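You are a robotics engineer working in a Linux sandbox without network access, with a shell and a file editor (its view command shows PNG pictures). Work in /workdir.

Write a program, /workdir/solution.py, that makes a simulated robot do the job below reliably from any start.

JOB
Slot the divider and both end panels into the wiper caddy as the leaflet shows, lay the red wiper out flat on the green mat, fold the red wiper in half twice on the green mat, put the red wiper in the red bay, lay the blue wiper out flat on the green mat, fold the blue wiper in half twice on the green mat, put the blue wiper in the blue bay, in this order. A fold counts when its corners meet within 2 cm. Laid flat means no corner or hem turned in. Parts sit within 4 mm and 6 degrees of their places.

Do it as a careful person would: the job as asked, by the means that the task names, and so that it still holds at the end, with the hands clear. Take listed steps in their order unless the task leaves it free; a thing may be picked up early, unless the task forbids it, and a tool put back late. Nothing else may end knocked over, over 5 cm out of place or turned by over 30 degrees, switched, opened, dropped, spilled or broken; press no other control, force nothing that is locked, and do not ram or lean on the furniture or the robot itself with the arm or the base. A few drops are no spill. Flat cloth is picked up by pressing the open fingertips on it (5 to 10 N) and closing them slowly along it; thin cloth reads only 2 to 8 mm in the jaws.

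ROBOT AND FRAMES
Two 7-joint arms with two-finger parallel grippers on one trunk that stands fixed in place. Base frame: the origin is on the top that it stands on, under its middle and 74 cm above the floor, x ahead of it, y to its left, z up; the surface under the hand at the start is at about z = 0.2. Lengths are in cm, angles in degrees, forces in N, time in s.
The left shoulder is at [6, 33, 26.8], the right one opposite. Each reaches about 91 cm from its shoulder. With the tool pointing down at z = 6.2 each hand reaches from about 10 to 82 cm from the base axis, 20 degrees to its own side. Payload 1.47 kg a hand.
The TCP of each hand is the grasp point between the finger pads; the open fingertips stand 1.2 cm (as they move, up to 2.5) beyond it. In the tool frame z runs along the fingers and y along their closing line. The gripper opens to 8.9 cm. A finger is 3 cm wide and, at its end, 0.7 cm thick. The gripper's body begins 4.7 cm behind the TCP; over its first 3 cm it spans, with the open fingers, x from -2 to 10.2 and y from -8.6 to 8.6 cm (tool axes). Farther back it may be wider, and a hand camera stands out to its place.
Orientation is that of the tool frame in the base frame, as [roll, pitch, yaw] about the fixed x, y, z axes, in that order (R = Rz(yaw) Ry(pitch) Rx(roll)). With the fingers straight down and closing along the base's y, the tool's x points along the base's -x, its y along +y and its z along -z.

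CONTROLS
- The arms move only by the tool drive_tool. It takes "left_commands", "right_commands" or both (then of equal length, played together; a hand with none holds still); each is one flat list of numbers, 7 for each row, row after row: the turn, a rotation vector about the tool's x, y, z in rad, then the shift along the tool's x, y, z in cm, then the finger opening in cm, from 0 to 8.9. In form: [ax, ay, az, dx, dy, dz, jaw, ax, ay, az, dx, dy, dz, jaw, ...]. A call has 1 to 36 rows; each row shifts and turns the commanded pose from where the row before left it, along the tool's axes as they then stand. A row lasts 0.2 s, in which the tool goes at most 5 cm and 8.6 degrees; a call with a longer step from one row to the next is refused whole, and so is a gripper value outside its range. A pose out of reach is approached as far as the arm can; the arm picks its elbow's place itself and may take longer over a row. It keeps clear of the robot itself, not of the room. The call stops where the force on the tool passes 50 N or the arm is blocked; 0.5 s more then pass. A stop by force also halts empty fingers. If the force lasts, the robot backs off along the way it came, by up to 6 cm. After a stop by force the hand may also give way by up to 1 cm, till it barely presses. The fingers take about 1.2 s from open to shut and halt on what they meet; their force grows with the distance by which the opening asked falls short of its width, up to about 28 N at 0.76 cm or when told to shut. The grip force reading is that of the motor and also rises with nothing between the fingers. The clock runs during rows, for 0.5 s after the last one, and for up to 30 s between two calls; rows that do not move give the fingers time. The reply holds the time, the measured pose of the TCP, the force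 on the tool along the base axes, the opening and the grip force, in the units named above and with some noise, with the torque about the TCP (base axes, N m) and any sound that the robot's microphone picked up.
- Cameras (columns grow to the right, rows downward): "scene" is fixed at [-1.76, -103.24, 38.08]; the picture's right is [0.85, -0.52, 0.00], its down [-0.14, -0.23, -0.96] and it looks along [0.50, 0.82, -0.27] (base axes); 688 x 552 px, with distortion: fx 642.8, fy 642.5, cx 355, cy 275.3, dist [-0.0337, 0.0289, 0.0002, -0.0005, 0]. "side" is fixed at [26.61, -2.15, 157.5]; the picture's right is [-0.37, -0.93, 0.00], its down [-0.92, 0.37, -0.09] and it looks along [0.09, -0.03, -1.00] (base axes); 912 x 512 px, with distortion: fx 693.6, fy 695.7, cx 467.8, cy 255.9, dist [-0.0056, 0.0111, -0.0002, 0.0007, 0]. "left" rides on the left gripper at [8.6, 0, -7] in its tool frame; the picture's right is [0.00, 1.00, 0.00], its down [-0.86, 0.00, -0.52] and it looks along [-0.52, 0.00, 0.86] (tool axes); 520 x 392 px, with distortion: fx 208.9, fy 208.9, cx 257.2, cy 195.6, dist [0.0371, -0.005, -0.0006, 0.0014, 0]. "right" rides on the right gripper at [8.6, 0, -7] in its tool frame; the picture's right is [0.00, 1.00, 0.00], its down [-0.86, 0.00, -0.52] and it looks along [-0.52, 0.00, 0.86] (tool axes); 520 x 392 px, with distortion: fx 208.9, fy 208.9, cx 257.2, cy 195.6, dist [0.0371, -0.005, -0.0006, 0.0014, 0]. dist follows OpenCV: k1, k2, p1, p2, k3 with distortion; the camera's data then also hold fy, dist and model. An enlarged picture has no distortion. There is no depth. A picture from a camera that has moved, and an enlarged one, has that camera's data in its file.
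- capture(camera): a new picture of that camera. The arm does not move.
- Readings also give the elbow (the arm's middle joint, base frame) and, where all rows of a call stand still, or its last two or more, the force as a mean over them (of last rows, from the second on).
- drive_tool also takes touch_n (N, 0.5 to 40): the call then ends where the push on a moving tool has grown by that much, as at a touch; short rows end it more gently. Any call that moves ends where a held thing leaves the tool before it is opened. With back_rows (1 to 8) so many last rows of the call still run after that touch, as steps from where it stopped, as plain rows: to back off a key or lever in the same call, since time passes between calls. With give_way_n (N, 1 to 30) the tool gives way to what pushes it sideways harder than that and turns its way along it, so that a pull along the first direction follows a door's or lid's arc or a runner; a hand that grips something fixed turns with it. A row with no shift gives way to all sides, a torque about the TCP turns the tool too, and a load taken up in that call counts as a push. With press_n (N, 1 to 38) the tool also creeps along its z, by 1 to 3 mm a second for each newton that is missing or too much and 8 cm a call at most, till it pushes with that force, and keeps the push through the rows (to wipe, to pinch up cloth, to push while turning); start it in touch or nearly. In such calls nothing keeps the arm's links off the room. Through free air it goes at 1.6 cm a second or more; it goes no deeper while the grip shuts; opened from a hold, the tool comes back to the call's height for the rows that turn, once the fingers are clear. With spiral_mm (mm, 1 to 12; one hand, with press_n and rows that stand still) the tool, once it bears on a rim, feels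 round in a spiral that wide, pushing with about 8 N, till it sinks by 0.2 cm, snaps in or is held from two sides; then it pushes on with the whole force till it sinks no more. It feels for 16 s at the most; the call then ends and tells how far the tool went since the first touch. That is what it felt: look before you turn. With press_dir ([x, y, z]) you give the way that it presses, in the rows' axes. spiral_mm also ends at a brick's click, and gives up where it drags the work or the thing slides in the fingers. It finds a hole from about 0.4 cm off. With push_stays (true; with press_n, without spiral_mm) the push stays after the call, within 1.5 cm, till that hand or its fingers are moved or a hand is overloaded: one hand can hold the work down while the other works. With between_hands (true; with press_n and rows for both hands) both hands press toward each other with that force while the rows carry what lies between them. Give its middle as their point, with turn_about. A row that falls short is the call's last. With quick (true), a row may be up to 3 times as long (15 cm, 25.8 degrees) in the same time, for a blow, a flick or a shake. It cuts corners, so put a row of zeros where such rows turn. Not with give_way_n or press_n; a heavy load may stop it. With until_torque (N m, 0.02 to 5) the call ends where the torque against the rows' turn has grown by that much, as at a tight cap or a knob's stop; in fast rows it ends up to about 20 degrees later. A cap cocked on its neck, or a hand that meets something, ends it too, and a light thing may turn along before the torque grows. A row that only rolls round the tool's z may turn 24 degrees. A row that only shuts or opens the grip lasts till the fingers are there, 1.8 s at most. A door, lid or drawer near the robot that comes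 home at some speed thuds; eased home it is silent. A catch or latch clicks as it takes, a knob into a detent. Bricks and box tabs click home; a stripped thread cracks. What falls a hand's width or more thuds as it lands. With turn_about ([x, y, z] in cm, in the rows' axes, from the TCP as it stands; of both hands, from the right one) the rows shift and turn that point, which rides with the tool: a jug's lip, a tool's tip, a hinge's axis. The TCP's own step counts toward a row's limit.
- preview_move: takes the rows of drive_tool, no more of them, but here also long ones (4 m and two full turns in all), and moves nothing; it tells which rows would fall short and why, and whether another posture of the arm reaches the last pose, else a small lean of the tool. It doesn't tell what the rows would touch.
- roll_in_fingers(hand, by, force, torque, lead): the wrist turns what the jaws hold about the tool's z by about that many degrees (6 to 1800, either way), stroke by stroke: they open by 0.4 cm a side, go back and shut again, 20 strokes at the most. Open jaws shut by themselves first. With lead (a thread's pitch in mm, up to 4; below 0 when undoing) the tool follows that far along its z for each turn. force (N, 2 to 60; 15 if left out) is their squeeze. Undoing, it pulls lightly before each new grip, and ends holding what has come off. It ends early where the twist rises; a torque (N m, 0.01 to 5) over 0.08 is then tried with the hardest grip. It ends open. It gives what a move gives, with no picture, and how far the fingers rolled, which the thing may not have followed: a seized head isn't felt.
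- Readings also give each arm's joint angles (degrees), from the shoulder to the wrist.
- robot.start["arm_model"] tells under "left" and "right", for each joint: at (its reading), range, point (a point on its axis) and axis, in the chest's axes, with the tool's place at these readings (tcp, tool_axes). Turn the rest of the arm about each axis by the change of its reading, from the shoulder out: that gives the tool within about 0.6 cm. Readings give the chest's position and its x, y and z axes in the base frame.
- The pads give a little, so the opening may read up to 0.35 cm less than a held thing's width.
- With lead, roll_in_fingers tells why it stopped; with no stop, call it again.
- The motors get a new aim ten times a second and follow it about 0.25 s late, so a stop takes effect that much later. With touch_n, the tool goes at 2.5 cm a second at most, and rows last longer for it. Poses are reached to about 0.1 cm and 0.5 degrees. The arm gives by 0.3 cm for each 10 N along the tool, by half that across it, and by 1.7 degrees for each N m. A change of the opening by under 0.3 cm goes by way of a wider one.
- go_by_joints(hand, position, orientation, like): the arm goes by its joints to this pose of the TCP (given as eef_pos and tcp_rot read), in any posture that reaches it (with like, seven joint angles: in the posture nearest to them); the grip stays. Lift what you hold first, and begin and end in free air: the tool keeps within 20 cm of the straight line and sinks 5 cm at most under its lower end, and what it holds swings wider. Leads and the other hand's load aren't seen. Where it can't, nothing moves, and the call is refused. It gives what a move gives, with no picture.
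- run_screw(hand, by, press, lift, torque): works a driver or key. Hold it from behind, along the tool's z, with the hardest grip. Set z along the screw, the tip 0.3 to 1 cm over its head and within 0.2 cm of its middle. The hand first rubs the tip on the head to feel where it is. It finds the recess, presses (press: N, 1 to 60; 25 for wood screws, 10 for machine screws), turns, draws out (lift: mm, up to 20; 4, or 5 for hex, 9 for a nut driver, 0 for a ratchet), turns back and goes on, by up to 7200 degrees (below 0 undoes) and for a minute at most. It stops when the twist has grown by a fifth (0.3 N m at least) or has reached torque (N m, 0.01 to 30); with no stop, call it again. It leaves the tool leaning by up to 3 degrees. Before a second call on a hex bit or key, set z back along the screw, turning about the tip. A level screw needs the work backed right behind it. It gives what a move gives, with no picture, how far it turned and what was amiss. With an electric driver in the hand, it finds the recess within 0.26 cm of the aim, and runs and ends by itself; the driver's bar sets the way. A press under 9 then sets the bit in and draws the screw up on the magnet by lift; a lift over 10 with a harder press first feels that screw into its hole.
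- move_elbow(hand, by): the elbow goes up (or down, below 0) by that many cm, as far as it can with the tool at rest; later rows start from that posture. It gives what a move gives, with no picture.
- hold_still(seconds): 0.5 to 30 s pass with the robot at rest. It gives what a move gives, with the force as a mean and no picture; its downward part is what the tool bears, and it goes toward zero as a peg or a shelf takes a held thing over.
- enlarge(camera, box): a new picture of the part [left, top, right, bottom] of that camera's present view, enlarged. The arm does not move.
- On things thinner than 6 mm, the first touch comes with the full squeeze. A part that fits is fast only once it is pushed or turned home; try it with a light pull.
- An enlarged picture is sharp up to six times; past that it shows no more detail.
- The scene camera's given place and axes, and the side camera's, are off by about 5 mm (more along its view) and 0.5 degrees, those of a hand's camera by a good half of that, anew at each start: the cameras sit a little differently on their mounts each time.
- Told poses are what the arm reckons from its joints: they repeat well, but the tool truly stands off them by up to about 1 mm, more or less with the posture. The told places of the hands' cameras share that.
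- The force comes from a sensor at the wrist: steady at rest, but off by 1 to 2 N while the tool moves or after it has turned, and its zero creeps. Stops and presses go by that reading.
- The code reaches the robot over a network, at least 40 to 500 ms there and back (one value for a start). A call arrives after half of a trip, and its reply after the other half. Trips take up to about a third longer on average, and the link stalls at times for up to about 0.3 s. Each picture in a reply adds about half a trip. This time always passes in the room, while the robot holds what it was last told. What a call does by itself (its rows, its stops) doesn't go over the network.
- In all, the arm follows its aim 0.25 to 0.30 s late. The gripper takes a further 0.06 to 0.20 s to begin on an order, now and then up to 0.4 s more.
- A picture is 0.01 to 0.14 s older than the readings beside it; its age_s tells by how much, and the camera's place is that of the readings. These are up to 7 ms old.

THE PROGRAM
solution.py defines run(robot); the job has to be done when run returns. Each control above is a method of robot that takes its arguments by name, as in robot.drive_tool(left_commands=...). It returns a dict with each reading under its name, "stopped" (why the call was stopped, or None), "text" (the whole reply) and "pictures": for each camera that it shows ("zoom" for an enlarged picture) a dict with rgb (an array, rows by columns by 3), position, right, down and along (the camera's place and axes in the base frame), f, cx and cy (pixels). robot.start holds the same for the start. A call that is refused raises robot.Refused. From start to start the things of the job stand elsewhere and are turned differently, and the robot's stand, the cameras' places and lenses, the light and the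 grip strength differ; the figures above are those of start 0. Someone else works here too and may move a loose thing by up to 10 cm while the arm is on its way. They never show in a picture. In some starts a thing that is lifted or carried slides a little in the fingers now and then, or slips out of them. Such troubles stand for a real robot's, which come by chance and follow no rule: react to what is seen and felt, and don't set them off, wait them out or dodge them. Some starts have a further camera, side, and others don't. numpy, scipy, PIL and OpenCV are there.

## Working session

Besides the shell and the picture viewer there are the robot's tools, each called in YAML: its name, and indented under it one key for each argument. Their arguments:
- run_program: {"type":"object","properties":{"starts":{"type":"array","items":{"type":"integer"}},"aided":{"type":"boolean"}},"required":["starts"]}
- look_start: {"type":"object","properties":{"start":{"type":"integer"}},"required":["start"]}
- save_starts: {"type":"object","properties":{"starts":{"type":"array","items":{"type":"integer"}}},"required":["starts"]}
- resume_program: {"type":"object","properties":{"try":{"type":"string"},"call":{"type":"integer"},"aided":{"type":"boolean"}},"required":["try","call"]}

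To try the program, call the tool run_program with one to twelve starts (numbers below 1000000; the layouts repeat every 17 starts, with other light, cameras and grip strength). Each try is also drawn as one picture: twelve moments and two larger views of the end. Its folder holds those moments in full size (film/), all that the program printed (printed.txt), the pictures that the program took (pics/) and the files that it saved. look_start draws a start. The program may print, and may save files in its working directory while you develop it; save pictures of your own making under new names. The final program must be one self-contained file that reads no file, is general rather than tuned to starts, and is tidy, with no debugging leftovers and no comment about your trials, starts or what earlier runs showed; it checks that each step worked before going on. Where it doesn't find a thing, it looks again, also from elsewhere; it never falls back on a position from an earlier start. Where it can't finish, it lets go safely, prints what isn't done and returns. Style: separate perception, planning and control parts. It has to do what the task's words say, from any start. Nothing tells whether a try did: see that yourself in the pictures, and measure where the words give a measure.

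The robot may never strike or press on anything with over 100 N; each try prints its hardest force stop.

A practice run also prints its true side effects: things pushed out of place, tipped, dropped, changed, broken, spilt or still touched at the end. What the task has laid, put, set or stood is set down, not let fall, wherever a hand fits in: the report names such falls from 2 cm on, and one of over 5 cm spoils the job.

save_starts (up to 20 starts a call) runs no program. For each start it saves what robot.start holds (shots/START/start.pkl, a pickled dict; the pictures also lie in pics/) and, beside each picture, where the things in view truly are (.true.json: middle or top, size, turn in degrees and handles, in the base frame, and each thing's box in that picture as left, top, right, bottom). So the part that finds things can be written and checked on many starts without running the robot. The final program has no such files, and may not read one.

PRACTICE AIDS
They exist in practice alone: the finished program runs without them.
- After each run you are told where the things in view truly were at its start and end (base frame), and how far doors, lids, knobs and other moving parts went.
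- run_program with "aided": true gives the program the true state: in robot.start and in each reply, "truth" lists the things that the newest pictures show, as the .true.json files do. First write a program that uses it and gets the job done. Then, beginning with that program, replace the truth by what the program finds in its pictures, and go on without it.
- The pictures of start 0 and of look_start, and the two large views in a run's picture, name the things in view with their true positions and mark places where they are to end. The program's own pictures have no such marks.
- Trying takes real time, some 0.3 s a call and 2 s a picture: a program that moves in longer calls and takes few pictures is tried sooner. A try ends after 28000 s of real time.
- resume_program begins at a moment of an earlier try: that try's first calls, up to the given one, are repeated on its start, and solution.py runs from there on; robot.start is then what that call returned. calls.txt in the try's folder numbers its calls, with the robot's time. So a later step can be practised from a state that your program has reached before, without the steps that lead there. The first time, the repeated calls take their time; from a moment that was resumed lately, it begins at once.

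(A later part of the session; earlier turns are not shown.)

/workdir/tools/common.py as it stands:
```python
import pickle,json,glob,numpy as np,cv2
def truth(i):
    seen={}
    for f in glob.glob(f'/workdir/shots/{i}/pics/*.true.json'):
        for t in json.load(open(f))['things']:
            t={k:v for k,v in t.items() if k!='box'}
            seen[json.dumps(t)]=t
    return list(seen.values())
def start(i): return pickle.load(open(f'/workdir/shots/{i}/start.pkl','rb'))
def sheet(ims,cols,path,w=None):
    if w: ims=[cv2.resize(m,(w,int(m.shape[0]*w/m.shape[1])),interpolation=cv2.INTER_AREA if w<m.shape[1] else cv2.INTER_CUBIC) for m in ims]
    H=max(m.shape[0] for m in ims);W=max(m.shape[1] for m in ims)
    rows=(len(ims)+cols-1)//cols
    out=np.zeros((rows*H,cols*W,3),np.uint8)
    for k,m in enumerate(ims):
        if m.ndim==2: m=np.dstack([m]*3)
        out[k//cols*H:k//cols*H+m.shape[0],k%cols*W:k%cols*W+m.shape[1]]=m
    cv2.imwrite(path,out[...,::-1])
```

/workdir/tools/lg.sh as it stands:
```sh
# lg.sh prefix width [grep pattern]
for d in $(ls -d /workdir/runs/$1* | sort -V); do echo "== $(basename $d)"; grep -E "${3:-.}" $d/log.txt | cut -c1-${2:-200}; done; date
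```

```bash
cd /workdir; cat src/c_things.py src/d_cloth.py; cat tools/dv.py
```

```text
@dataclass
class Mat:
    """The free part of the mat, in a frame at its near left corner: x away from the robot, y to the left."""
    frame: Frame
    foot: tuple

    def depth(self, y):
        """How far the mat is free before the leaflet's foot."""
        point, direction = self.foot
        return point[0] + (y - point[1]) * direction[0] / direction[1]


def find_mat(views, caddy):
    """The mat's near and left edges and the foot of the leaflet, left of the caddy."""
    xs, ys = np.arange(-32, 26, 0.2), np.arange(CADDY_HALF[1] + 1, 70, 0.2)
    grid = caddy.out(np.stack(np.meshgrid(xs, ys, indexing="ij"), -1))
    points = lift(grid, MAT_TOP)
    green, seen = np.full(grid.shape[:2], -1.0), np.zeros(grid.shape[:2], bool)
    for view in views:
        shown = view.shows(points)
        green = np.where(shown & ~seen, view.sample(view.tint("green"), view.project(points)), green)
        seen |= shown
    level = np.percentile(green[40:190, 20:190], 70)
    if level < TINT_LEAST["green"]:
        raise Trouble("the green mat is not in sight")
    parts, count = ndimage.label(ndimage.binary_opening(green > 0.55 * level, iterations=3))
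    mat = parts == 1 + np.argmax(np.bincount(parts[40:190, 20:190].ravel(), minlength=count + 1)[1:])
    inside = ndimage.binary_erosion(seen, iterations=3)

    def border(cells):
        cells = [cell for cell in cells if mat[cell] and inside[cell]]
        if len(cells) < 25:
            raise Trouble("an edge of the green mat is not in sight")
        found = np.array([grid[cell] for cell in cells])
        lines = [(a, unit(b - a)) for a, b in itertools.combinations(found[::max(1, len(found) // 25)], 2)]
        near = max((np.abs((found - p) @ across(d)) < 0.3 for p, d in lines), key=np.sum)
        return fit_line(found[near])

    columns = np.flatnonzero(mat.sum(0) > 60)[15:-15]
    rows = np.flatnonzero(mat.sum(1) > 100)[8:-8]
    near = border([(mat[:, j].argmax(), j) for j in columns])
    far = border([(len(xs) - 1 - mat[::-1, j].argmax(), j) for j in columns])
    left = border([(i, len(ys) - 1 - mat[i, ::-1].argmax()) for i in rows])
    frame = Frame(crossing(near, left), caddy.angle + wrap(heading(near[1]) - 90 - caddy.angle, 180))
    return Mat(frame, (frame.into(far[0]), far[1] @ frame.axes.T))


# ---------------------------------------------------------------- perception: panels

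@dataclass
class Panel:
    kind: str
    frame: Frame
    floor: float = MAT_TOP
    score: float = 0.0

    @property
    def top(self):
        return self.floor + PANEL_HEIGHT[self.kind]


def panel_edges(kind):
    """Points on a panel's edges, with the edges' directions and numbers, in the panel's own frame."""
    (a, b), height, sole = FOOT_HALF, PANEL_HEIGHT[kind], 0.25
    lines = [((-a, b, sole), (a, b, sole), 20), ((-a, -b, sole), (a, -b, sole), 20),
             ((-8.3, 0, height), (8.3, 0, height), 20),
             ((a, -b, sole), (a, b, sole), 6), ((-a, -b, sole), (-a, b, sole), 6),
             ((PANEL_HALF, 0, 0.8), (PANEL_HALF, 0, height - 0.6), 6),
             ((-PANEL_HALF, 0, 0.8), (-PANEL_HALF, 0, height - 0.6), 6)]
    points, directions, numbers = [], [], []
    for k, (start, end, count) in enumerate(lines):
        start, end = np.array(start, float), np.array(end, float)
        points += [start + (end - start) * (i + 0.5) / count for i in range(count)]
        directions += [unit(end - start)] * count
        numbers += [k] * count
    return np.array(points), np.array(directions), np.array(numbers)


class EdgeMap:
    """How strongly a picture changes across each direction."""

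    def __init__(self, view, blur):
        self.view = view
        image = np.log(cv2.GaussianBlur(view.rgb, (0, 0), 0.7) + 25)
        image = np.dstack([image.mean(-1), 2.0 * (image[..., 1] - (image[..., 0] + image[..., 2]) / 2)])
        gx, gy = (cv2.Sobel(image, cv2.CV_32F, *order, scale=0.125) for order in ((1, 0), (0, 1)))
        xx, xy, yy = (gx * gx).sum(-1), (gx * gy).sum(-1), (gy * gy).sum(-1)
        weight = 1 / (xx + yy + 0.04 ** 2)
        self.field = cv2.GaussianBlur(np.dstack([(yy - xx) * weight, -2 * xy * weight]), (0, 0), blur)

    def support(self, points, directions):
        """From -1 to 1: whether the picture has an edge at these points that runs in these directions."""
        pixels = self.view.project(points)
        d = unit(self.view.project(points + 0.3 * directions) - pixels)
        f = self.view.sample(self.field, pixels)
        return f[..., 0] * (d[..., 0] ** 2 - d[..., 1] ** 2) + f[..., 1] * 2 * d[..., 0] * d[..., 1]


def panel_scores(maps, kind, places, floor):
    """How well a panel at each [x, y, angle] explains the pictures' edges."""
    local, local_directions, numbers = panel_edges(kind)
    u = along(places[:, 2])[:, None]

    def turned(v):
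        return lift(v[:, :1] * u + v[:, 1:2] * across(u), v[:, 2])

    points, directions = turned(local) + lift(places[:, None, :2], floor), turned(local_directions)
    member = np.float32(numbers[:, None] == np.arange(7))
    total, count = 0.0, 0.0
    for edges in maps:
        view = edges.view
        side = ((view.eye[:2] - places[:, :2]) * across(u[:, 0])).sum(-1)[:, None]
        hidden = ((side * local[:, 1] < 0)
                  & (np.abs(side) * PANEL_HEIGHT[kind] > np.abs(local[:, 1]) * (view.eye[2] - PANEL_HEIGHT[kind])))
        weight = view.shows(points) & ~hidden
        total = total + (edges.support(points, directions) * weight) @ member
        count = count + np.float32(weight) @ member
    edge = total / (count + 0.15 * member.sum(0))
    foot = (total[:, 0] + total[:, 1]) / (count[:, 0] + count[:, 1] + 6)
    long_edges = np.minimum(foot, edge[:, 2]) + (foot + edge[:, 2]) / 2
    return (long_edges + 0.8 * edge[:, 3:5].mean(1) + 0.4 * edge[:, 5:].mean(1)) / 3.2


def refine_panel(maps, kind, place, floor, reach):
    """The best fitting place near a guess, by a search that narrows."""
    steps = np.array(list(itertools.product((-1, -0.5, 0, 0.5, 1), repeat=3)))
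    for scale in reach:
        u = along(place[2])
        shift = steps[:, :1] * 1.5 * u + steps[:, 1:2] * 0.7 * across(u)
        places = place + scale * np.concatenate([shift, steps[:, 2:] * 5], 1)
        scores = panel_scores(maps, kind, places, floor)
        place = places[scores.argmax()]
    return Panel(kind, Frame(place[:2], place[2]), floor, float(scores.max()))


def panel_guesses(view, kind, floor):
    """Places of a panel of which a straight stretch in the picture would be the top or a foot's edge."""
    grey = np.uint8(np.clip(100 * np.log(view.rgb[..., [0, 2]].mean(-1) / 25 + 1), 0, 255))
    segments = cv2.createLineSegmentDetector().detect(grey)[0]
    guesses = [np.zeros((0, 3))]
    if segments is not None:
        for z, offsets in ((floor + PANEL_HEIGHT[kind], (0.0,)), (floor + 0.25, (-FOOT_HALF[1], FOOT_HALF[1]))):
            for a, b in view.ground(segments.reshape(-1, 2), z).reshape(-1, 2, 2):
                length, u = norm(b - a), unit(b - a)
                if 5 < length < 20:
                    slack = max(0.5, PANEL_HALF - length / 2)
                    for shift, offset in itertools.product(np.linspace(-slack, slack, 1 + 2 * int(slack + 0.5)), offsets):
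                        guesses.append([[*((a + b) / 2 + shift * u + offset * across(u)), heading(u)]])
    return np.concatenate(guesses)


def find_panels(views, allowed):
    """The standing panels in the pictures, best first; `allowed` tells where one may stand."""
    coarse, fine = [EdgeMap(view, 1.3) for view in views], [EdgeMap(view, 0.7) for view in views]
    found = []
    for kind in PANEL_HEIGHT:
        places = np.concatenate([panel_guesses(view, kind, MAT_TOP) for view in views])
        places = places[allowed(places[:, :2])]
        scores = panel_scores(coarse, kind, places, MAT_TOP) if len(places) else np.zeros(0)
        for _ in range(min(8, len(places))):
            best = places[scores.argmax()]
            offset = Frame(best[:2], best[2]).into(places[:, :2])
            scores[(np.abs(offset) < [4, 0.7]).all(1) & (np.abs(wrap(places[:, 2] - best[2], 180)) < 8)] = -9
            panel = refine_panel(coarse, kind, best, MAT_TOP, (1.0,))
            found.append(refine_panel(fine, kind, np.append(panel.frame.origin, panel.frame.angle), MAT_TOP, (0.5, 0.2)))
    kept = []
    for panel in sorted(found, key=lambda p: -p.score):
        spine = panel.frame.out([[u, 0] for u in range(-7, 8)])
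        if panel.score > 0.3 and not any((np.abs(k.frame.into(spine)) < [8.0, 2.3]).all(1).any() for k in kept):
            kept.append(panel)
    return kept


# ---------------------------------------------------------------- perception: wipers

STEP = 0.25


@dataclass
class Corner:
    """A tip of an outline. Its arms point away from it, forward and backward along the outline."""
    index: int
    point: np.ndarray
    forward: np.ndarray
    backward: np.ndarray
    roughness: float

    @property
    def angle(self):
        return float((heading(self.backward) - heading(self.forward)) % 360)

    @property
    def inward(self):
        return along(heading(self.forward) + self.angle / 2)

    @property
    def doubt(self):
        """Near 0 for a square, crisp tip such as a corner of the cloth itself."""
        return abs(self.angle - 88) / 25 + self.roughness / 0.25


class Outline:
    """A wiper's silhouette on the table, counter-clockwise in even steps."""

    def __init__(self, points, whole=True):
        if cv2.contourArea(np.float32(points), oriented=True) < 0:
            points = points[::-1]
        points = ndimage.gaussian_filter1d(points, 0.8, axis=0, mode="wrap")
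        closed = np.concatenate([points, points[:1]])
        way = np.concatenate([[0], np.cumsum(norm(np.diff(closed, axis=0)))])
        stations = np.arange(0, way[-1], STEP)
        self.points = np.stack([np.interp(stations, way, closed[:, k]) for k in (0, 1)], -1)
        self.whole, self.area = whole, area_of(points)
        self.middle = (points.min(0) + points.max(0)) / 2

    def stretch(self, start, end):
        return self.points[np.arange(start, end + 1) % len(self.points)]

    def between(self, a, b):
        return self.stretch(a.index, a.index + (b.index - a.index) % len(self.points))

    def corner(self, index, arm=3.0):
        n, tip = int(arm / STEP), self.points[index]
        arms = self.stretch(index + 2, index + n), self.stretch(index - n, index - 2)
        lines = [fit_line(points) for points in arms]
        lines = [(p, d * np.sign((p - tip) @ d)) for p, d in lines]
        roughness = max(np.abs((points - p) @ across(d)).max() for points, (p, d) in zip(arms, lines))
        point = crossing(*lines) if abs(lines[0][1] @ across(lines[1][1])) > 0.2 else tip
        blunt = norm(point - tip)
        return Corner(index, point if blunt < 0.5 else tip, lines[0][1], lines[1][1],
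                      roughness + max(0.0, min(blunt, 1.5) - 0.25))

    def corners(self, widest=140):
        """The convex tips."""
        turn = sum(wrap(heading(np.roll(self.points, -n, 0) - self.points)
                        - heading(self.points - np.roll(self.points, n, 0))) for n in (3, 7)) / 2
        peaks = (turn == ndimage.maximum_filter1d(turn, 13, mode="wrap")) & (turn > 30)
        return [c for c in map(self.corner, np.flatnonzero(peaks)) if c.angle < widest]

    def farthest(self, direction, near=None, within=6.0):
        """The corner that stands out most in a direction, if need be among the points near a place."""
        reach = self.points @ direction
        if near is not None:
            reach = np.where(norm(self.points - near) < within, reach, -np.inf)
            if not np.isfinite(reach.max()):
                raise Trouble("the wiper is not where it was laid")
        return self.corner(int(reach.argmax()))

    def box(self, angle):
        """The four corners of a roughly oblong outline, counter-clockwise from the near right one."""
        return [self.farthest(along(angle + turn)) for turn in (225, 315, 45, 135)]

    def turn(self):
        return float(wrap(cv2.minAreaRect(np.float32(self.points))[2], 90))


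def find_wiper(view, colour, allowed, z=0.45):
    """The largest patch of the colour whose middle is at an allowed place, or None."""
    mask = cv2.morphologyEx(np.uint8(view.tint(colour) > TINT_LEAST[colour]), cv2.MORPH_CLOSE, np.ones((3, 3)))
    found = [view.ground(blob, z) for blob in blobs(cv2.morphologyEx(mask, cv2.MORPH_OPEN, np.ones((2, 2))), 150)]
    found = [points for points in found if area_of(points) > 25 and allowed(np.median(points, 0))]
    if not found:
        return None
    points = max(found, key=area_of)
    return Outline(points, bool(view.shows(lift(points, z), margin=3).all()))


@dataclass
class Sheet:
    """An outline read as a wiper lying open."""
    corners: list
    frame: Frame
    shortfall: np.ndarray
    cover: float
    dent: float

    @property
    def open(self):
        """All four corners and all hems are out."""
        return (self.cover > 0.84 and self.dent < 1.6 and norm(self.shortfall).max() < 2.6
                and all(abs(c.angle - 90) < 22 and c.roughness < 0.45 for c in self.corners))

    @property
    def flat(self):
        return self.open and self.cover > 0.955 and self.dent < 0.9 and norm(self.shortfall).max() < 0.9


def read_sheet(outline):
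    corners = outline.box(outline.turn())
    points = np.array([c.point for c in corners])
    square = np.array([[-1, -1], [1, -1], [1, 1], [-1, 1]]) * WIPER / 2
    offsets = points - points.mean(0)
    frame = Frame(points.mean(0), float(np.mean(wrap(heading(offsets) - heading(square)))))
    dent = max(np.abs((outline.between(a, b) - a.point) @ across(unit(b.point - a.point))).max()
               for a, b in zip(corners, corners[1:] + corners[:1]))
    return Sheet(corners, frame, frame.out(square) - points, outline.area / WIPER ** 2, float(dent))


def hems(outline):
    """Pairs of tips that may be the two ends of one hem, as (doubt, first, second), likeliest first."""
    found = []
    for a, b in itertools.permutations(outline.corners(), 2):
        length, edge = norm(b.point - a.point), outline.between(a, b)
        if 0.7 * WIPER < length < WIPER + 2 and len(edge) * STEP < 1.45 * WIPER:
            u = unit(b.point - a.point)
            bulge = (edge - a.point) @ -across(u)
            skew = abs(wrap(heading(a.forward) - heading(u))) + abs(wrap(heading(b.backward) - heading(-u)))
            found.append((abs(length - WIPER + 0.5) / 2 + max(bulge.max(), -0.5 * bulge.min()) / 2 + skew / 60
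                          + (min(a.doubt, 3) + min(b.doubt, 3)) / 2, a, b))
    return sorted(found, key=lambda hem: hem[0])
import sys,glob,os; sys.path[:0]=['/workdir/tools','/tmp']
from common import *
import m
def load(d):
    D=pickle.load(open(d+'/data.pkl','rb'))
    for e in D: e['pic']['rgb']=cv2.imdecode(e['pic']['rgb'],1)[...,::-1].copy()
    return D
def view(e): return m.View(e['pic'],e['hand'] if e['hand'] in m.HANDS else None,e['err'])
def dirs(p): return [p] if p.startswith('/') else sorted(glob.glob(f'/workdir/runs/{p}*'),key=lambda d:(os.path.basename(d)[:3],int(d.split('start')[-1])))
def draw(e,label):
    im=e['pic']['rgb'].copy(); v=view(e); T=e['truth'] or []; T=T['things'] if isinstance(T,dict) else T
    if e.get('outline') is not None and not os.environ.get('RAW'):
        for c in m.Outline(e['outline']).corners(): cv2.circle(im,tuple(int(a) for a in v.project(m.lift(c.point,.45))),7,(255,255,255),1)
    for t in T:
        if 'own_corners' in t and not os.environ.get('RAW'):
            for k,c in enumerate(t['own_corners']):
                p=tuple(int(a) for a in v.project(np.array(c))); cv2.circle(im,p,2,(255,255,0),-1); cv2.putText(im,str(k),(p[0]+4,p[1]),0,.45,(255,255,0),1)
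    cv2.putText(im,f"{label}#{e['n']}{e['hand'][0]} {e['tag']}",(3,20),0,.7,(255,255,0),2); return im
if __name__=='__main__':
    # dv.py cols width run:selector ...   selector = tags or numbers, comma separated
    ims=[]
    for a in sys.argv[3:]:
        p,sel=a.split(':'); sel=sel.split(',')
        for d in dirs(p):
            if os.path.exists(d+'/data.pkl'): ims+=[draw(e,d.split('start')[-1][-6:]) for e in load(d) if str(e['n']) in sel or e['tag'] in sel or any('-' in s and int(s.split('-')[0])<=e['n']<=int(s.split('-')[1]) for s in sel)]
    print(len(ims)); sheet(ims,int(sys.argv[1]),'/workdir/v/a.png',int(sys.argv[2]))
```

```bash
cd /workdir; sh tools/lg.sh 025_start0 260 | sed -n '1,140p'
```

```text
== 025_start0
  22.5   survey [41.55, -40.91] 0.09 {'left': [0.1, 0.19, -0.16, 0.07, 0.25, 0.15], 'right': [0.02, 0.35, -0.16, 0.05, 0.06, -0.09]}
  30.8   look_over_mat [21.3, 13.8] 0.1 room 14.9 spot [36.2, -1.5] [('end panel', 0.68, [41.2, -18.9]), ('end panel', 0.67, [24.4, -4.5]), ('divider', 0.61, [24.2, -22.3]), ('divider', 0.37, [22.5, 6.0])]
  30.8 > insert divider 0.0
  41.1   inspect #8 right 0.67 err [0.05, 0.15] 0.1 grip [24.2, -22.3, 4.9, -173.2, 0.0, -0.0, 3.0]
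  57.3   seat off [-0.01, -0.04, -0.1]
  59.5 > insert end panel 17.8
  67.0   inspect #9 right 0.58 err [-0.05, 0.04] -1.0 grip [41.2, -18.9, 6.7, -291.0, -0.0, 0.0, 3.0]
  83.0   seat off [0.04, 0.08, -0.04]
  85.3 > insert end panel -17.8
  90.6   inspect #10 right 0.65 err [-0.13, 0.02] -0.1 grip [24.4, -4.5, 6.7, -141.1, 0.0, -0.0, 3.0]
 107.2   seat off [-0.04, -0.09, 0.06]
 109.3 > flatten red
 114.3   see_wiper #12 l cover 0.228 dent 3.8 short [11.0, 8.6, 13.0, 12.8] open False mat False whole True tips [(0.6, 0.5), (0.6, 0.1), (2.3, 3.8), (5.7, 0.3)] hems [(5.6, 0.5, 0.1), (9.4, 0.5, 3.8), (10.3, 3.8, 0.5)]
         TRUE [[33.6, 17.7, 0.1], [29.2, 27.1, 0.1], [24.3, 36.8, 0.1], [23.5, 18.6, 0.6]] open 0.24 top 4.9 sides [10.4, 10.9, 18.2, 10.2] max 21.2
 114.3 > draw_out red 0
 127.2       ! stopped in row 3 (left hand): the held thing left the tool; the commanded pose is now the measured one
 128.9   TROUBLE in pinch stopped in row 3 (left hand): the held thing left the tool; the commanded pose is now the measured one
 128.9   TROUBLE in draw_out stopped in row 3 (left hand): the held thing left the tool; the commanded pose is now the measured one
 128.9 > let_go
 136.3   see_wiper #13 l cover 0.248 dent 3.3 short [11.6, 8.9, 9.3, 12.8] open False mat False whole True tips [(0.9, 0.5), (0.7, 0.2), (2.1, 3.9), (6.5, 0.3)] hems [(6.4, 0.5, 0.2), (9.4, 0.5, 3.9), (10.7, 3.9, 0.5)]
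         TRUE [[33.8, 17.5, 0.1], [29.4, 26.0, 0.1], [24.8, 36.8, 0.1], [22.5, 18.3, 0.7]] open 0.26 top 4.7 sides [9.6, 11.7, 18.7, 11.3] max 21.3
 136.3 > draw_out red 0
 149.3   pinch {'left': 0.19}
 149.3       ! stopped in row 16 (left hand): the held thing left the tool; the commanded pose is now the measured one
 153.2   TROUBLE in draw_out stopped in row 16 (left hand): the held thing left the tool; the commanded pose is now the measured one
 153.2 > let_go
 162.9   see_wiper #15 l cover 0.265 dent 5.0 short [13.3, 11.4, 10.9, 8.7] open False mat False whole True tips [(0.7, 3.7), (2.3, 0.3), (3.5, 4.4), (1.4, 0.3), (2.2, 8.6), (0.7, 7.8)] hems [(6.6, 3.7, 8.6), (6.9, 3.7, 0.3), (7.2, 0.3, 8.6)]
         TRUE [[51.0, 14.2, 0.7], [43.6, 17.9, 0.1], [41.3, 27.2, 0.1], [42.2, 17.1, 0.1]] open 0.28 top 5.5 sides [8.3, 9.6, 10.1, 9.3] max 16.2
 162.9 > draw_out red 1
 175.8   pinch {'left': 0.35}
 195.9   see_wiper #17 l cover 0.352 dent 3.4 short [10.3, 9.3, 9.6, 8.8] open False mat True whole True tips [(2.1, 7.9), (2.9, 4.6), (3.7, 0.4), (2.2, 4.0), (1.1, 8.5), (1.9, 8.1), (1.5, 8.3)] hems [(7.0, 8.3, 4.6), (7.1, 4.0, 8.1), (7.9, 0.4, 8.1)]
         TRUE [[38.3, -7.9, 0.4], [38.5, 0.7, 0.8], [33.8, 5.8, 0.3], [36.5, -11.1, 0.3]] open 0.35 top 4.0 sides [8.6, 7.0, 17.1, 3.7] max 17.1
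 195.9 > draw_out red 1
 212.2   pinch {'right': 0.24}
 230.6   see_wiper #18 r cover 0.404 dent 4.3 short [6.7, 7.3, 10.5, 10.7] open False mat False whole True tips [(2.8, 7.6), (0.9, 0.8), (0.5, 8.8), (3.1, 0.2)] hems [(9.8, 0.8, 0.2)]
         TRUE [[29.5, -7.5, 0.3], [34.2, -8.2, 1.5], [45.8, 3.6, 1.0], [35.5, 7.9, 0.3]] open 0.42 top 4.7 sides [4.9, 16.6, 11.2, 16.5] max 19.7
 230.6 > draw_out red 2
 247.8   pinch {'left': 0.24}
 267.2   see_wiper #19 l cover 0.422 dent 3.5 short [8.8, 7.6, 10.9, 9.5] open False mat True whole True tips [(0.5, 0.3), (0.6, 0.3), (2.5, 6.2), (2.2, 4.3)] hems [(5.0, 0.3, 4.3), (6.2, 0.3, 4.3)]
         TRUE [[33.7, -9.8, 1.0], [35.6, -9.3, 0.8], [37.8, 7.2, 0.4], [43.4, 9.2, 0.3]] open 0.42 top 3.1 sides [2.0, 16.7, 5.9, 21.3] max 21.3
 267.2 > draw_out red 2
 283.8   pinch {'right': 0.24}
 302.8   see_wiper #20 r cover 0.605 dent 5.2 short [10.5, 7.8, 7.4, 4.3] open False mat False whole True tips [(1.2, 2.8), (1.2, 5.0), (1.1, 0.1), (2.1, 6.4)] hems [(5.4, 6.4, 2.8), (6.7, 6.4, 5.0)]
         TRUE [[28.0, 0.6, 0.7], [31.3, -17.0, 0.3], [40.2, -0.5, 0.4], [36.4, 14.5, 0.4]] open 0.61 top 3.2 sides [17.9, 18.7, 15.5, 16.2] max 31.9
 302.8 > draw_out red 3
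 310.7   pinch {'right': 0.24}
 330.6   see_wiper #21 r cover 0.353 dent 3.8 short [9.5, 9.4, 10.1, 9.9] open False mat False whole True tips [(2.5, 7.6), (1.7, 4.9), (2.6, 2.2), (2.6, 2.9), (1.7, 3.7), (1.1, 0.1)] hems [(3.8, 2.9, 3.7), (5.4, 2.2, 3.7), (5.8, 0.1, 4.9)]
         TRUE [[33.5, -5.7, 0.3], [38.1, -12.5, 0.3], [36.4, 2.9, 0.3], [34.6, 15.6, 0.4]] open 0.36 top 5.0 sides [8.2, 15.5, 12.8, 21.3] max 28.3
 334.3   hem_plan lean 0 dir -1 way [[13.7, 30.0], [13.7, 27.0], [9.7, 24.6], [-7.2, 6.5], [-10.2, 3.2]]
 334.3 > spread red 0 -1
 345.6   pinch {'left': 0.24, 'right': 0.16}
 353.7   tauten 26.1
 370.5   see_wiper #22 r cover 0.619 dent 4.1 short [10.4, 8.1, 5.4, 2.2] open False mat False whole True tips [(2.5, 0.3), (0.4, 0.4), (1.9, 1.8), (2.6, 2.6)] hems [(3.7, 0.4, 1.8), (3.9, 0.3, 0.4), (4.5, 0.4, 2.6)]
         TRUE [[34.4, -1.6, 0.5], [29.9, -16.5, 0.3], [43.4, 1.5, 0.3], [26.2, 15.2, 0.1]] open 0.61 top 2.7 sides [15.6, 22.5, 22.0, 18.7] max 31.9
 373.5   hem_plan None
 373.5   hem_plan lean 15 dir 1 way [[-20.8, 30.0], [-20.8, 27.0], [-16.8, 24.6], [6.6, 6.5], [9.6, 3.2]]
 373.5 > spread red 15 1
 381.5       ! stopped in row 3 (right hand): the held thing left the tool; the commanded pose is now the measured one
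 382.9   TROUBLE in pinch stopped in row 3 (right hand): the held thing left the tool; the commanded pose is now the measured one
 382.9   TROUBLE in spread stopped in row 3 (right hand): the held thing left the tool; the commanded pose is now the measured one
 382.9 > let_go
 394.9   see_wiper #23 l cover 0.612 dent 4.3 short [10.2, 8.1, 5.0, 2.7] open False mat False whole True tips [(5.6, 0.3), (1.4, 1.9), (1.9, 2.6), (2.4, 8.0), (0.9, 0.2)] hems [(4.0, 0.2, 0.3), (5.5, 0.3, 1.9), (6.0, 0.3, 2.6)]
         TRUE [[34.3, -1.6, 0.8], [29.4, -17.5, 0.3], [44.4, 2.6, 1.6], [26.3, 14.9, 0.1]] open 0.61 top 2.9 sides [16.6, 25.1, 21.9, 18.4] max 32.5
 398.6   hem_plan lean 15 dir 1 way [[-20.8, 30.0], [-20.8, 27.0], [-16.8, 24.6], [6.6, 6.5], [9.6, 3.2]]
 398.6 > spread red 15 1
 406.1   pinch {'left': 0.35, 'right': 0.24}
 414.4   tauten 22.8
 431.6   see_wiper #24 r cover 0.888 dent 0.8 short [1.5, 1.2, 2.4, 2.0] open False mat True whole True tips [(0.3, 2.0), (2.4, 1.0), (1.2, 0.2), (0.6, 0.0)] hems [(1.6, 0.0, 2.0), (1.8, 2.0, 1.0), (1.9, 0.2, 0.0)]
         TRUE [[22.8, -14.0, 0.3], [45.8, -14.6, 0.3], [48.8, 11.8, 0.3], [24.8, 13.5, 0.3]] open 0.87 top 2.3 sides [23.0, 26.6, 24.1, 27.6] max 36.6
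 434.6   hem_plan lean 15 dir 1 way [[-20.8, 30.0], [-20.8, 27.0], [-16.8, 24.6], [6.6, 6.5], [9.6, 3.2]]
 434.6 > spread red 15 1
 444.6       ! stopped in row 3 (right hand): the held thing left the tool; the commanded pose is now the measured one
 446.1   TROUBLE in pinch stopped in row 3 (right hand): the held thing left the tool; the commanded pose is now the measured one
 446.1   TROUBLE in spread stopped in row 3 (right hand): the held thing left the tool; the commanded pose is now the measured one
 446.1 > let_go
 458.2   see_wiper #25 r cover 0.889 dent 0.9 short [1.5, 1.6, 2.1, 2.2] open False mat True whole True tips [(0.5, 2.6), (1.2, 1.5), (1.3, 0.1), (0.8, 0.1)] hems [(1.8, 2.6, 1.5), (2.1, 0.1, 0.1), (2.4, 0.1, 2.6)]
         TRUE [[23.5, -14.3, 0.3], [45.3, -14.5, 0.5], [46.7, 12.4, 0.3], [24.9, 13.3, 0.3]] open 0.88 top 2.0 sides [21.8, 26.9, 21.8, 27.6] max 35.4
 458.2 > draw_out red 3
 469.2       ! stopped in row 3 (right hand): the held thing left the tool; the commanded pose is now the measured one
 470.5   TROUBLE in pinch stopped in row 3 (right hand): the held thing left the tool; the commanded pose is now the measured one
 470.5   TROUBLE in draw_out stopped in row 3 (right hand): the held thing left the tool; the commanded pose is now the measured one
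 470.5 > let_go
 477.1   see_wiper #26 r cover 0.883 dent 1.1 short [1.8, 1.8, 2.2, 2.2] open False mat True whole True tips [(1.5, 1.5), (1.4, 0.3), (1.1, 0.1), (0.4, 2.7)] hems [(1.9, 2.7, 1.5), (2.5, 0.3, 0.1), (2.9, 0.1, 2.7)]
         TRUE [[24.0, -13.8, 0.3], [45.2, -14.5, 0.4], [46.7, 12.4, 0.3], [24.9, 13.1, 0.3]] open 0.88 top 2.0 sides [21.2, 26.9, 21.8, 26.9] max 34.7
 480.9   hem_plan lean 15 dir 1 way [[-20.8, 30.0], [-20.8, 27.0], [-16.8, 24.6], [6.6, 6.5], [9.6, 3.2]]
 480.9 > spread red 15 1
 491.1       ! stopped in row 3 (left hand): the held thing left the tool; the commanded pose is now the measured one
 492.6   TROUBLE in pinch stopped in row 3 (left hand): the held thing left the tool; the commanded pose is now the measured one
 492.6   TROUBLE in spread stopped in row 3 (left hand): the held thing left the tool; the commanded pose is now the measured one
 492.6 > let_go
 504.4   see_wiper #27 r cover 0.868 dent 1.2 short [2.5, 3.3, 1.4, 2.1] open False mat True whole True tips [(1.7, 2.4), (2.2, 1.1), (1.4, 0.2), (1.0, 0.1)] hems [(2.1, 0.2, 0.1), (2.5, 2.4, 1.1), (3.7, 1.1, 0.2)]
         TRUE [[25.0, -14.9, 0.3], [44.4, -14.6, 0.5], [48.3, 12.3, 0.3], [24.9, 12.2, 0.3]] open 0.85 top 1.9 sides [19.4, 27.2, 23.4, 27.1] max 35.8
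 507.4   hem_plan lean 15 dir 1 way [[-20.8, 30.0], [-20.8, 27.0], [-16.8, 24.6], [6.6, 6.5], [9.6, 3.2]]
 507.4 > spread red 15 1
 518.6   pinch {'left': 0.24, 'right': 0.24}
 525.4   tauten 23.4
 545.2   see_wiper #29 r cover 0.822 dent 0.8 short [2.8, 3.2, 2.1, 2.5] open False mat True whole True tips [(0.4, 4.9), (0.5, 3.9), (1.1, 0.2), (0.7, 0.1)] hems [(1.2, 4.9, 3.9), (1.7, 0.2, 0.1), (3.0, 3.9, 0.2)]
         TRUE [[26.0, -17.2, 0.3], [42.7, -15.0, 0.3], [43.2, 11.8, 0.3], [24.1, 10.1, 0.3]] open 0.81 top 2.6 sides [16.8, 26.8, 19.2, 27.4] max 33.7
 548.2   hem_plan lean 15 dir 1 way [[-20.8, 30.0], [-20.8, 27.0], [-16.8, 24.6], [6.6, 6.5], [9.6, 3.2]]
 548.2 > spread red 15 1
 559.6   pinch {'left': 0.32, 'right': 0.24}
 566.3   tauten 24.8
 584.5   see_wiper #30 r cover 0.747 dent 1.1 short [4.1, 4.4, 3.8, 4.0] open False mat True whole True tips [(0.5, 7.1), (0.3, 3.5), (1.0, 0.1), (0.7, 0.1)] hems [(1.7, 0.1, 0.1), (2.1, 7.1, 3.5), (4.5, 3.5, 0.1)]
         TRUE [[28.5, -16.5, 0.3], [41.2, -12.9, 0.6], [44.1, 10.9, 0.3], [27.1, 10.8, 0.3]] open 0.74 top 2.5 sides [13.2, 24.0, 17.0, 27.3] max 31.5
 587.5   hem_plan lean 15 dir 1 way [[-20.8, 30.0], [-20.8, 27.0], [-16.8, 24.6], [6.6, 6.5], [9.6, 3.2]]
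 587.5 > spread red 15 1
 598.7   pinch {'left': 0.35, 'right': 0.24}
 605.4   tauten 25.1
 622.9   see_wiper #31 r cover 0.622 dent 0.8 short [5.7, 6.2, 4.9, 5.4] open False mat True whole True tips [(0.5, 9.4), (0.4, 2.2), (1.1, 0.1), (0.7, 0.0)] hems [(1.4, 9.4, 2.2), (1.8, 0.1, 0.0)]
         TRUE [[31.3, -16.4, 0.3], [38.2, -12.3, 0.7], [46.9, 10.5, 1.6], [30.1, 10.9, 0.3]] open 0.62 top 2.5 sides [8.0, 24.4, 16.9, 27.3] max 31.1
 622.9 > draw_out red 4
 639.9   pinch {'right': 0.24}
 659.5   see_wiper #32 r cover 0.479 dent 5.3 short [5.8, 6.8, 10.7, 11.4] open False mat False whole True tips [(2.1, 7.3), (0.5, 0.1), (0.5, 4.3), (1.4, 4.2)] hems [(4.5, 4.3, 4.2), (5.6, 4.2, 0.1), (9.7, 7.3, 4.3)]
         TRUE [[34.0, -12.1, 0.3], [44.4, -4.9, 1.7], [35.4, 12.7, 0.7], [33.9, 3.5, 0.3]] open 0.48 top 3.8 sides [12.7, 19.8, 9.3, 15.6] max 24.8
 659.5 > draw_out red 4
 670.8   pinch {'right': 0.16}
 670.8       ! stopped in row 13 (right hand): the held thing left the tool; the commanded pose is now the measured one
 673.9   TROUBLE in draw_out stopped in row 13 (right hand): the held thing left the tool; the commanded pose is now the measured one
 673.9 > let_go
 681.2   see_wiper #34 r cover 0.327 dent 4.0 short [11.0, 8.1, 12.1, 10.1] open False mat True whole True tips [(6.9, 6.9), (2.1, 0.6), (2.5, 3.9), (1.2, 0.3)] hems [(6.4, 0.6, 0.3), (7.1, 3.9, 0.3), (7.9, 0.3, 0.6)]
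         TRUE [[44.1, -25.1, 0.4], [42.1, -18.3, 1.3], [33.5, 1.9, 0.8], [38.7, -14.3, 0.4]] open 0.34 top 5.3 sides [7.1, 22.0, 17.0, 12.1] max 29.0
 681.2 > draw_out red 5
 695.1       ! stopped in row 3 (left hand): the held thing left the tool; the commanded pose is now the measured one
 696.7   TROUBLE in pinch stopped in row 3 (left hand): the held thing left the tool; the commanded pose is now the measured one
 696.7   TROUBLE in draw_out stopped in row 3 (left hand): the held thing left the tool; the commanded pose is now the measured one
 696.7 > let_go
 703.1   see_wiper #35 l cover 0.338 dent 7.4 short [13.5, 13.1, 11.5, 11.1] open False mat True whole True tips [(2.3, 0.3), (4.2, 7.3), (2.1, 0.8), (2.1, 3.9)] hems [(7.3, 3.9, 0.3), (8.2, 0.3, 7.3)]
         TRUE [[44.2, -25.1, 0.3], [41.9, -18.2, 1.1], [33.5, 1.9, 0.8], [38.7, -14.3, 0.4]] open 0.35 top 5.0 sides [7.3, 21.8, 17.0, 12.1] max 29.0
 703.1 > draw_out red 5
 714.9       ! stopped in row 3 (right hand): the held thing left the tool; the commanded pose is now the measured one
 716.3   TROUBLE in pinch stopped in row 3 (right hand): the held thing left the tool; the commanded pose is now the measured one
 716.3   TROUBLE in draw_out stopped in row 3 (right hand): the held thing left the tool; the commanded pose is now the measured one
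 716.3 > let_go
 722.7   see_wiper #36 r cover 0.337 dent 5.6 short [13.4, 13.2, 10.0, 9.8] open False mat True whole True tips [(1.8, 0.6), (2.8, 9.8), (4.5, 7.2), (2.0, 0.7), (2.5, 3.9)] hems [(7.2, 9.8, 0.7), (7.3, 0.7, 0.6), (7.8, 3.9, 0.6)]
         TRUE [[44.2, -25.1, 0.3], [41.9, -18.2, 1.1], [33.7, 1.7, 0.3], [38.7, -14.3, 0.4]] open 0.35 top 5.0 sides [7.3, 21.5, 16.8, 12.1] max 28.8
 722.7 > draw_out red 6
 734.5   pinch {'right': 0.16}
 740.6       ! stopped in row 4 (right hand): the held thing left the tool; the commanded pose is now the measured one
 741.8   TROUBLE in draw_out stopped in row 4 (right hand): the held thing left the tool; the commanded pose is now the measured one
```

```bash
cd /workdir; python tools/dv.py 6 330 025_start0:see_wiper; for s in 2 5 7 12 16; do sh tools/lg.sh 025_start$s 130 'pinch|Trace|Error|left the tool; the|line ' | grep -v TROUBLE | awk '{printf "%s | ", $0} END{print ""}' | sed 's/the held thing left the tool; the commanded pose is now the measured one//g; s/  */ /g; s/stopped in //g' | cut -c1-1500; done
```

```text
30
== 025_start2 | 157.3 pinch {'left': 0.24} | 193.6 pinch {'left': 0.24, 'right': 0.21} | 245.1 pinch {'left': 0.27} | 273.1 pinch {'left': 0.27} | 305.2 pinch {'left': 0.27} | 378.5 pinch {'left': 0.24} | 411.9 pinch {'left': 0.27} | 450.2 pinch {'left': 0.24, 'right': 0.15} | 491.6 ! row 3 (left hand): | 510.5 ! row 3 (left hand): | 533.2 pinch {'left': 0.24} | 571.0 pinch {'left': 0.24, 'right': 0.15} | 577.1 ! row 5 (right hand): | 619.1 pinch {'left': 0.27} | 653.2 pinch {'left': 0.21} | 688.2 pinch {'left': 0.27} | 723.6 pinch {'left': 0.21, 'right': 0.24} | 765.0 pinch {'left': 0.39, 'right': 0.33} | 816.2 pinch {'right': 0.39} | 864.6 pinch {'left': 0.33, 'right': 0.36} | 912.2 pinch {'left': 0.24}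 | 944.1 pinch {'left': 0.24} | 979.1 pinch {'left': 0.33} | 997.3 Traceback (most recent call last): | File "solution.py", line 1362, in run | File "solution.py", line 1368, in experiment | File "solution.py", line 1335, in g | File "solution.py", line 1261, in flatten | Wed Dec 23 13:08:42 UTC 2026 | 
== 025_start5 | 165.2 pinch {'left': 0.2} | 201.8 pinch {'left': 0.36, 'right': 0.12} | 250.8 pinch {'left': 0.29, 'right': 0.29} | 374.9 ! row 3 (right hand): | 376.3 Traceback (most recent call last): | File "solution.py", line 1362, in run | File "solution.py", line 1368, in experiment | File "solution.py", line 1335, in g | File "solution.py", line 1282, in fold_once | File "solution.py", line 1194, in hang_from_hem | rig.pinch(grips) | File "solution.py", line 1335, in g | File "solution.py", line 970, in pinch | File "solution.py", line 917, in shift | File "solution.py", line 913, in move | <run_path>.Trouble: row 3 (right hand): | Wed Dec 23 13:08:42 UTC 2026 | 
== 025_start7 | 215.8 ! row 3 (left hand): | 266.2 pinch {'left': 0.2} | 301.8 pinch {'right': 0.24} | 334.0 pinch {'right': 0.28} | 367.9 pinch {'right': 0.28} | 404.8 pinch {'right': 0.16} | 434.3 pinch {'right': 0.24} | 493.0 pinch {'right': 0.24} | 533.5 pinch {'right': 0.36} | 576.6 pinch {'right': 0.28} | 616.2 pinch {'left': 0.28, 'right': 0.24} | 658.6 pinch {'left': 0.24, 'right': 0.2} | 698.7 pinch {'left': 0.24, 'right': 0.24} | 740.3 pinch {'left': 0.28, 'right': 0.28} | 778.1 pinch {'right': 0.36} | 816.1 pinch {'left': 0.24} | 852.1 pinch {'right': 0.2} | 884.2 ! row 3 (right hand): | 910.5 pinch {'left': 0.24} | 946.4 ! row 3 (right hand): | 964.0 pinch {'right': 0.28} | 995.4 pinch {'right': 0.56} | 1013.8 Traceback (most recent call last): | File "solution.py", line 1362, in run | File "solution.py",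 line 1368, in experiment | File "solution.py", line 1335, in g | File "solution.py", line 1261, in flatten | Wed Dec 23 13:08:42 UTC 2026 | 
== 025_start12 | 129.0 pinch {'left': 0.13} | 138.8 ! row 1 (left hand): | 161.8 pinch {'right': 0.24} | 196.2 pinch {'left': 0.24} | 233.2 pinch {'left': 0.48, 'right': 0.29} | 275.9 pinch {'left': 0.29} | 310.4 pinch {'left': 0.16, 'right': 0.24} | 349.9 pinch {'left': 0.29, 'right': 0.32} | 393.9 pinch {'left': 0.29, 'right': 0.29} | 444.2 ! row 3 (right hand): | 470.0 pinch {'left': 0.24} | 503.9 ! row 3 (left hand): | 534.4 ! row 3 (right hand): | 566.5 pinch {'left': 0.19, 'right': 0.24} | 609.9 pinch {'left': 0.29, 'right': 0.29} | 648.3 pinch {'left': 0.19} | 683.2 pinch {'left': 0.24, 'right': 0.29} | 760.9 pinch {'right': 0.24} | 797.4 pinch {'left': 0.24} | 827.5 ! row 3 (left hand): | 847.0 ! row 3 (left hand): | 866.7 pinch {'left': 0.32} | 902.5 pinch {'left': 0.32, 'right': 0.24} | 921.3 Traceback (most recent call last): | File "solution.py", line 1362, in run | File "solution.py", line 1368, in experiment | File "solution.py", line 1335, in g | File "solution.py", line 1261, in flatten | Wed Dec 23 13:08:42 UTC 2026 | 
== 025_start16 | 210.9 ! row 3 (left hand): | 235.1 pinch {'left': 0.25} | 268.1 pinch {'left': 0.25, 'right': 0.28} | 313.4 pinch {'left': 0.28, 'right': 0.28} | 421.8 ! row 3 (right hand): | 452.3 pinch {'left': 0.25, 'right': 0.25} | 545.8 pinch {'left': 0.25} | 578.9 pinch {'left': 0.31} | 616.6 pinch {'left': 0.2, 'right': 0.2} | 659.3 pinch {'left': 0.28, 'right': 0.25} | 699.8 pinch {'left': 0.25, 'right': 0.25} | 740.6 pinch {'left': 0.45, 'right': 0.25} | 782.5 pinch {'left': 0.28} | 837.1 pinch {'left': 0.25} | 865.8 pinch {'left': 0.11} | 882.9 Traceback (most recent call last): | File "solution.py",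 line 1362, in run | File "solution.py", line 1368, in experiment | File "solution.py", line 1335, in g | File "solution.py", line 1261, in flatten | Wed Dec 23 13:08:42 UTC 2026 | 
```

View /workdir/v/a.png

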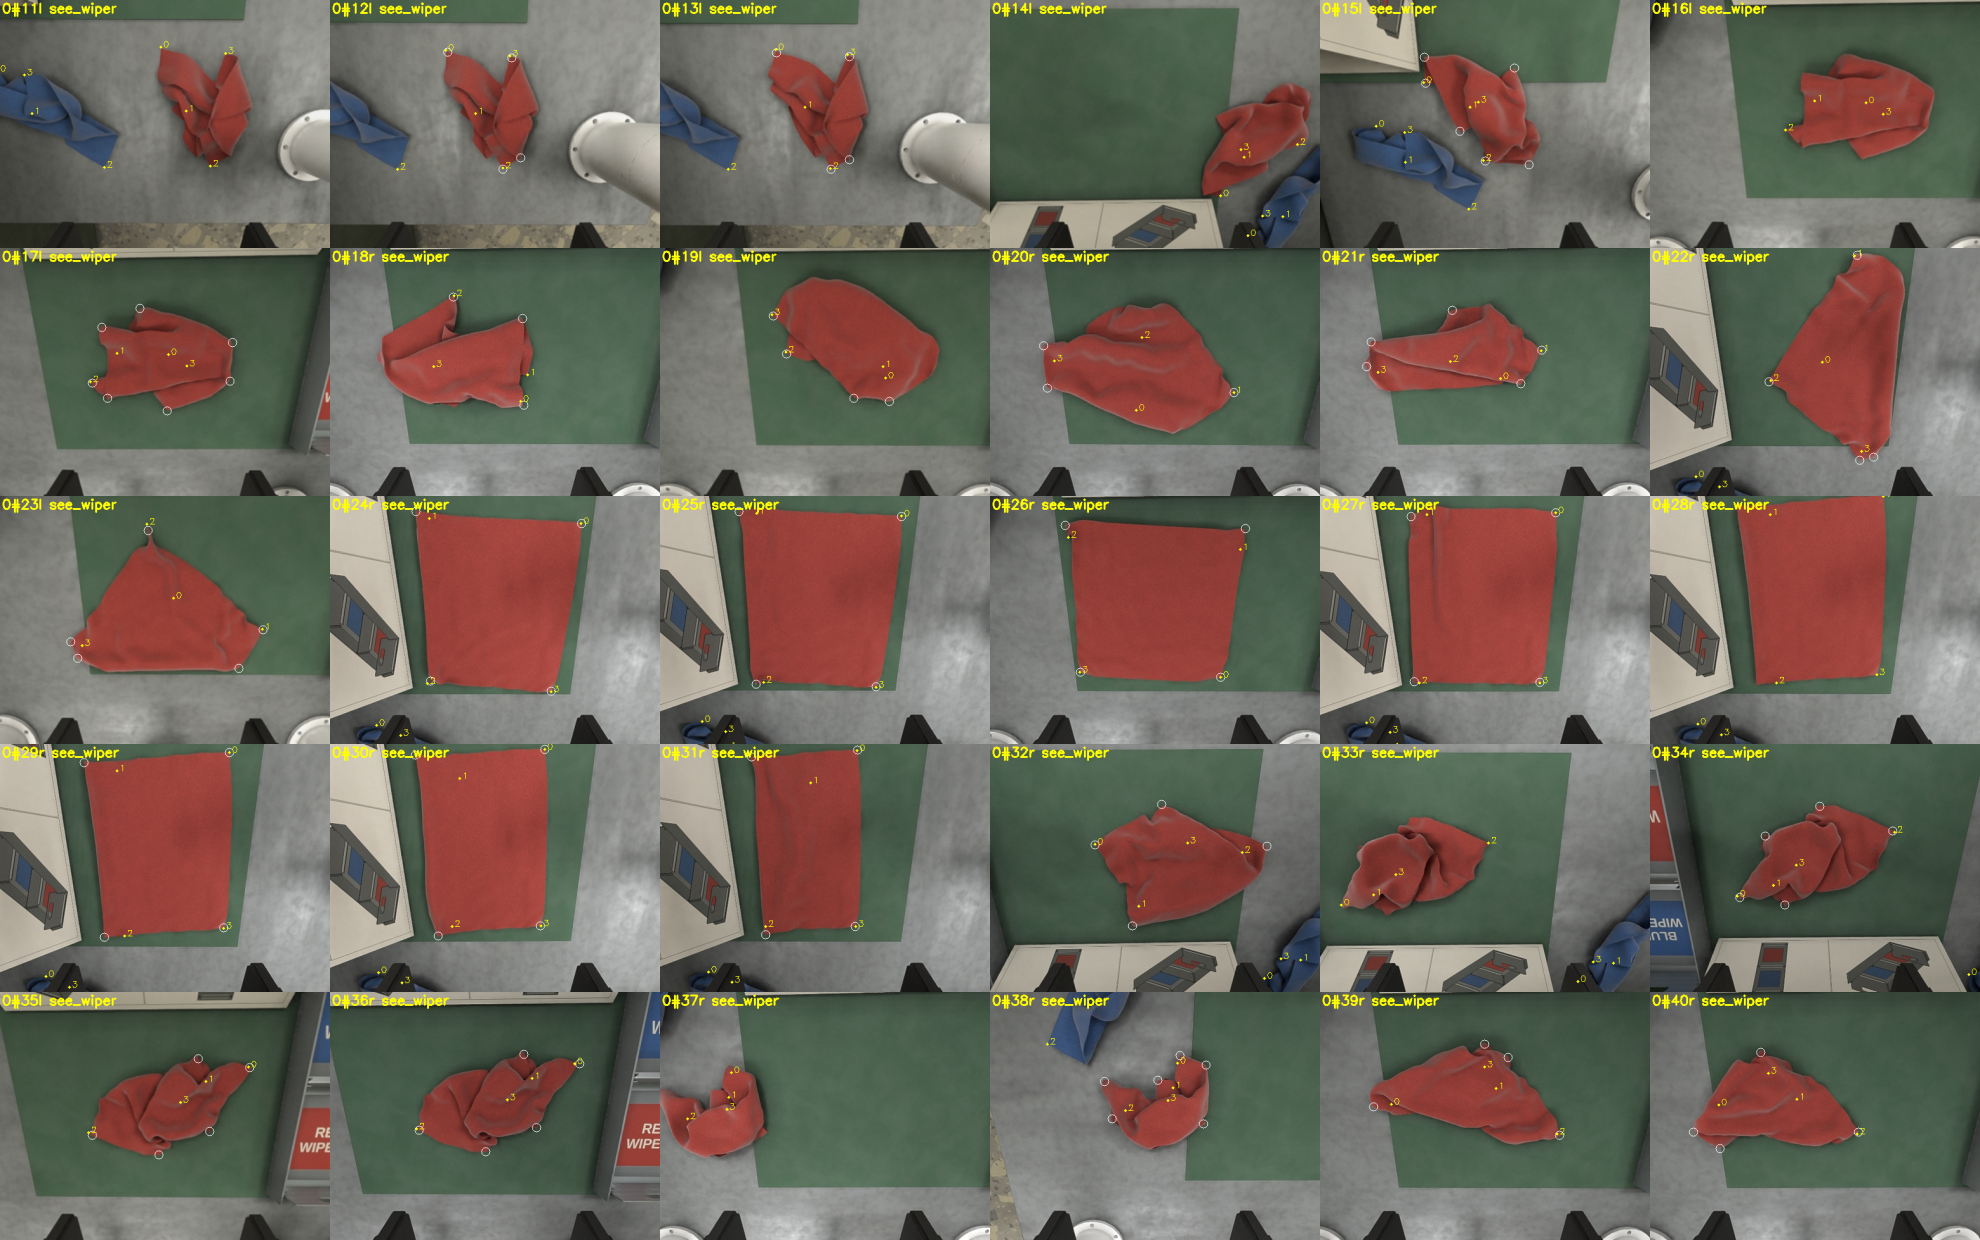

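```bash
cd /workdir; python tools/dv.py 8 245 025_start2:see_wiper 025_start5:see_wiper; cp v/a.png v/b.png; python tools/dv.py 8 245 025_start12:see_wiper 025_start16:see_wiper; for s in 2 5 12 16; do sh tools/lg.sh 025_start$s 60 'see_wiper #|> (draw|spread|tug|fold)' | sed 's/^ *[0-9.]* *//; s/see_wiper //; s/ [lr] cover / /; s/ dent.*//; s/> //; s/ red//' | awk '{printf "%s; ", $0} END{print ""}'; done
```

```text
49
64
== 025_start2; #12 0.222; draw_out 0; #13 0.233; draw_out 0; #14 0.375; spread 15 1; #17 0.600; draw_out 1; #18 0.442; draw_out 1; #19 0.394; draw_out 2; #20 0.545; draw_out 2; #23 0.541; draw_out 3; #24 0.402; draw_out 3; #25 0.327; spread 0 -1; #27 0.475; draw_out 4; #28 0.482; draw_out 4; #29 0.476; draw_out 5; #30 0.567; spread 15 1; #32 0.147; draw_out 5; #34 0.254; draw_out 6; #36 0.282; draw_out 6; #37 0.347; spread 15 1; #38 0.540; spread 15 1; #41 0.534; draw_out 7; #44 0.511; spread 15 1; #45 0.462; draw_out 7; #46 0.412; draw_out 8; #47 0.399; draw_out 8; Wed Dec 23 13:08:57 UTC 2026; 
== 025_start5; #12 0.186; draw_out 0; #13 0.202; draw_out 0; #14 0.355; spread 15 1; #17 0.679; spread 0 -1; #18 0.899; tug; #19 0.919; tug; #20 0.914; tug; #21 0.920; tug; #22 0.932; fold_once; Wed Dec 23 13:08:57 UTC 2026; 
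== 025_start12; #11 0.185; draw_out 0; #12 0.415; draw_out 0; #14 0.270; draw_out 1; #15 0.366; spread 0 -1; #18 0.425; draw_out 1; #19 0.421; spread 15 1; #20 0.564; spread 15 1; #23 0.583; spread 0 -1; #24 0.908; tug; #25 0.895; spread 15 1; #26 0.890; draw_out 2; #27 0.571; spread 15 1; #30 0.555; spread 0 -1; #33 0.550; spread 0 -1; #35 0.646; spread 15 1; #36 0.916; draw_out 2; #37 0.554; spread 15 1; #40 0.626; spread 0 -1; #43 0.614; draw_out 3; #44 0.388; draw_out 3; #45 0.363; draw_out 4; #46 0.364; draw_out 4; #47 0.371; draw_out 5; #48 0.343; spread 0 -1; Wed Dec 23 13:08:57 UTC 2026; 
== 025_start16; #14 0.163; draw_out 0; #15 0.166; draw_out 0; #16 0.334; spread 0 -1; #19 0.562; spread 15 1; #20 0.897; tug; #21 0.917; tug; #22 0.912; tug; #23 0.925; tug; #24 0.907; spread 0 -1; #25 0.902; spread 0 -1; #26 0.910; tug; #27 0.920; tug; #28 0.909; tug; #29 0.902; tug; #30 0.895; draw_out 1; #31 0.530; draw_out 1; #32 0.547; spread 15 1; #33 0.856; spread 0 -1; #34 0.903; spread 0 -1; #35 0.915; spread 0 -1; #36 0.884; draw_out 2; #37 0.459; draw_out 2; #38 0.458; draw_out 3; #39 0.426; draw_out 3; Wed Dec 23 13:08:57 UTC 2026; 
```

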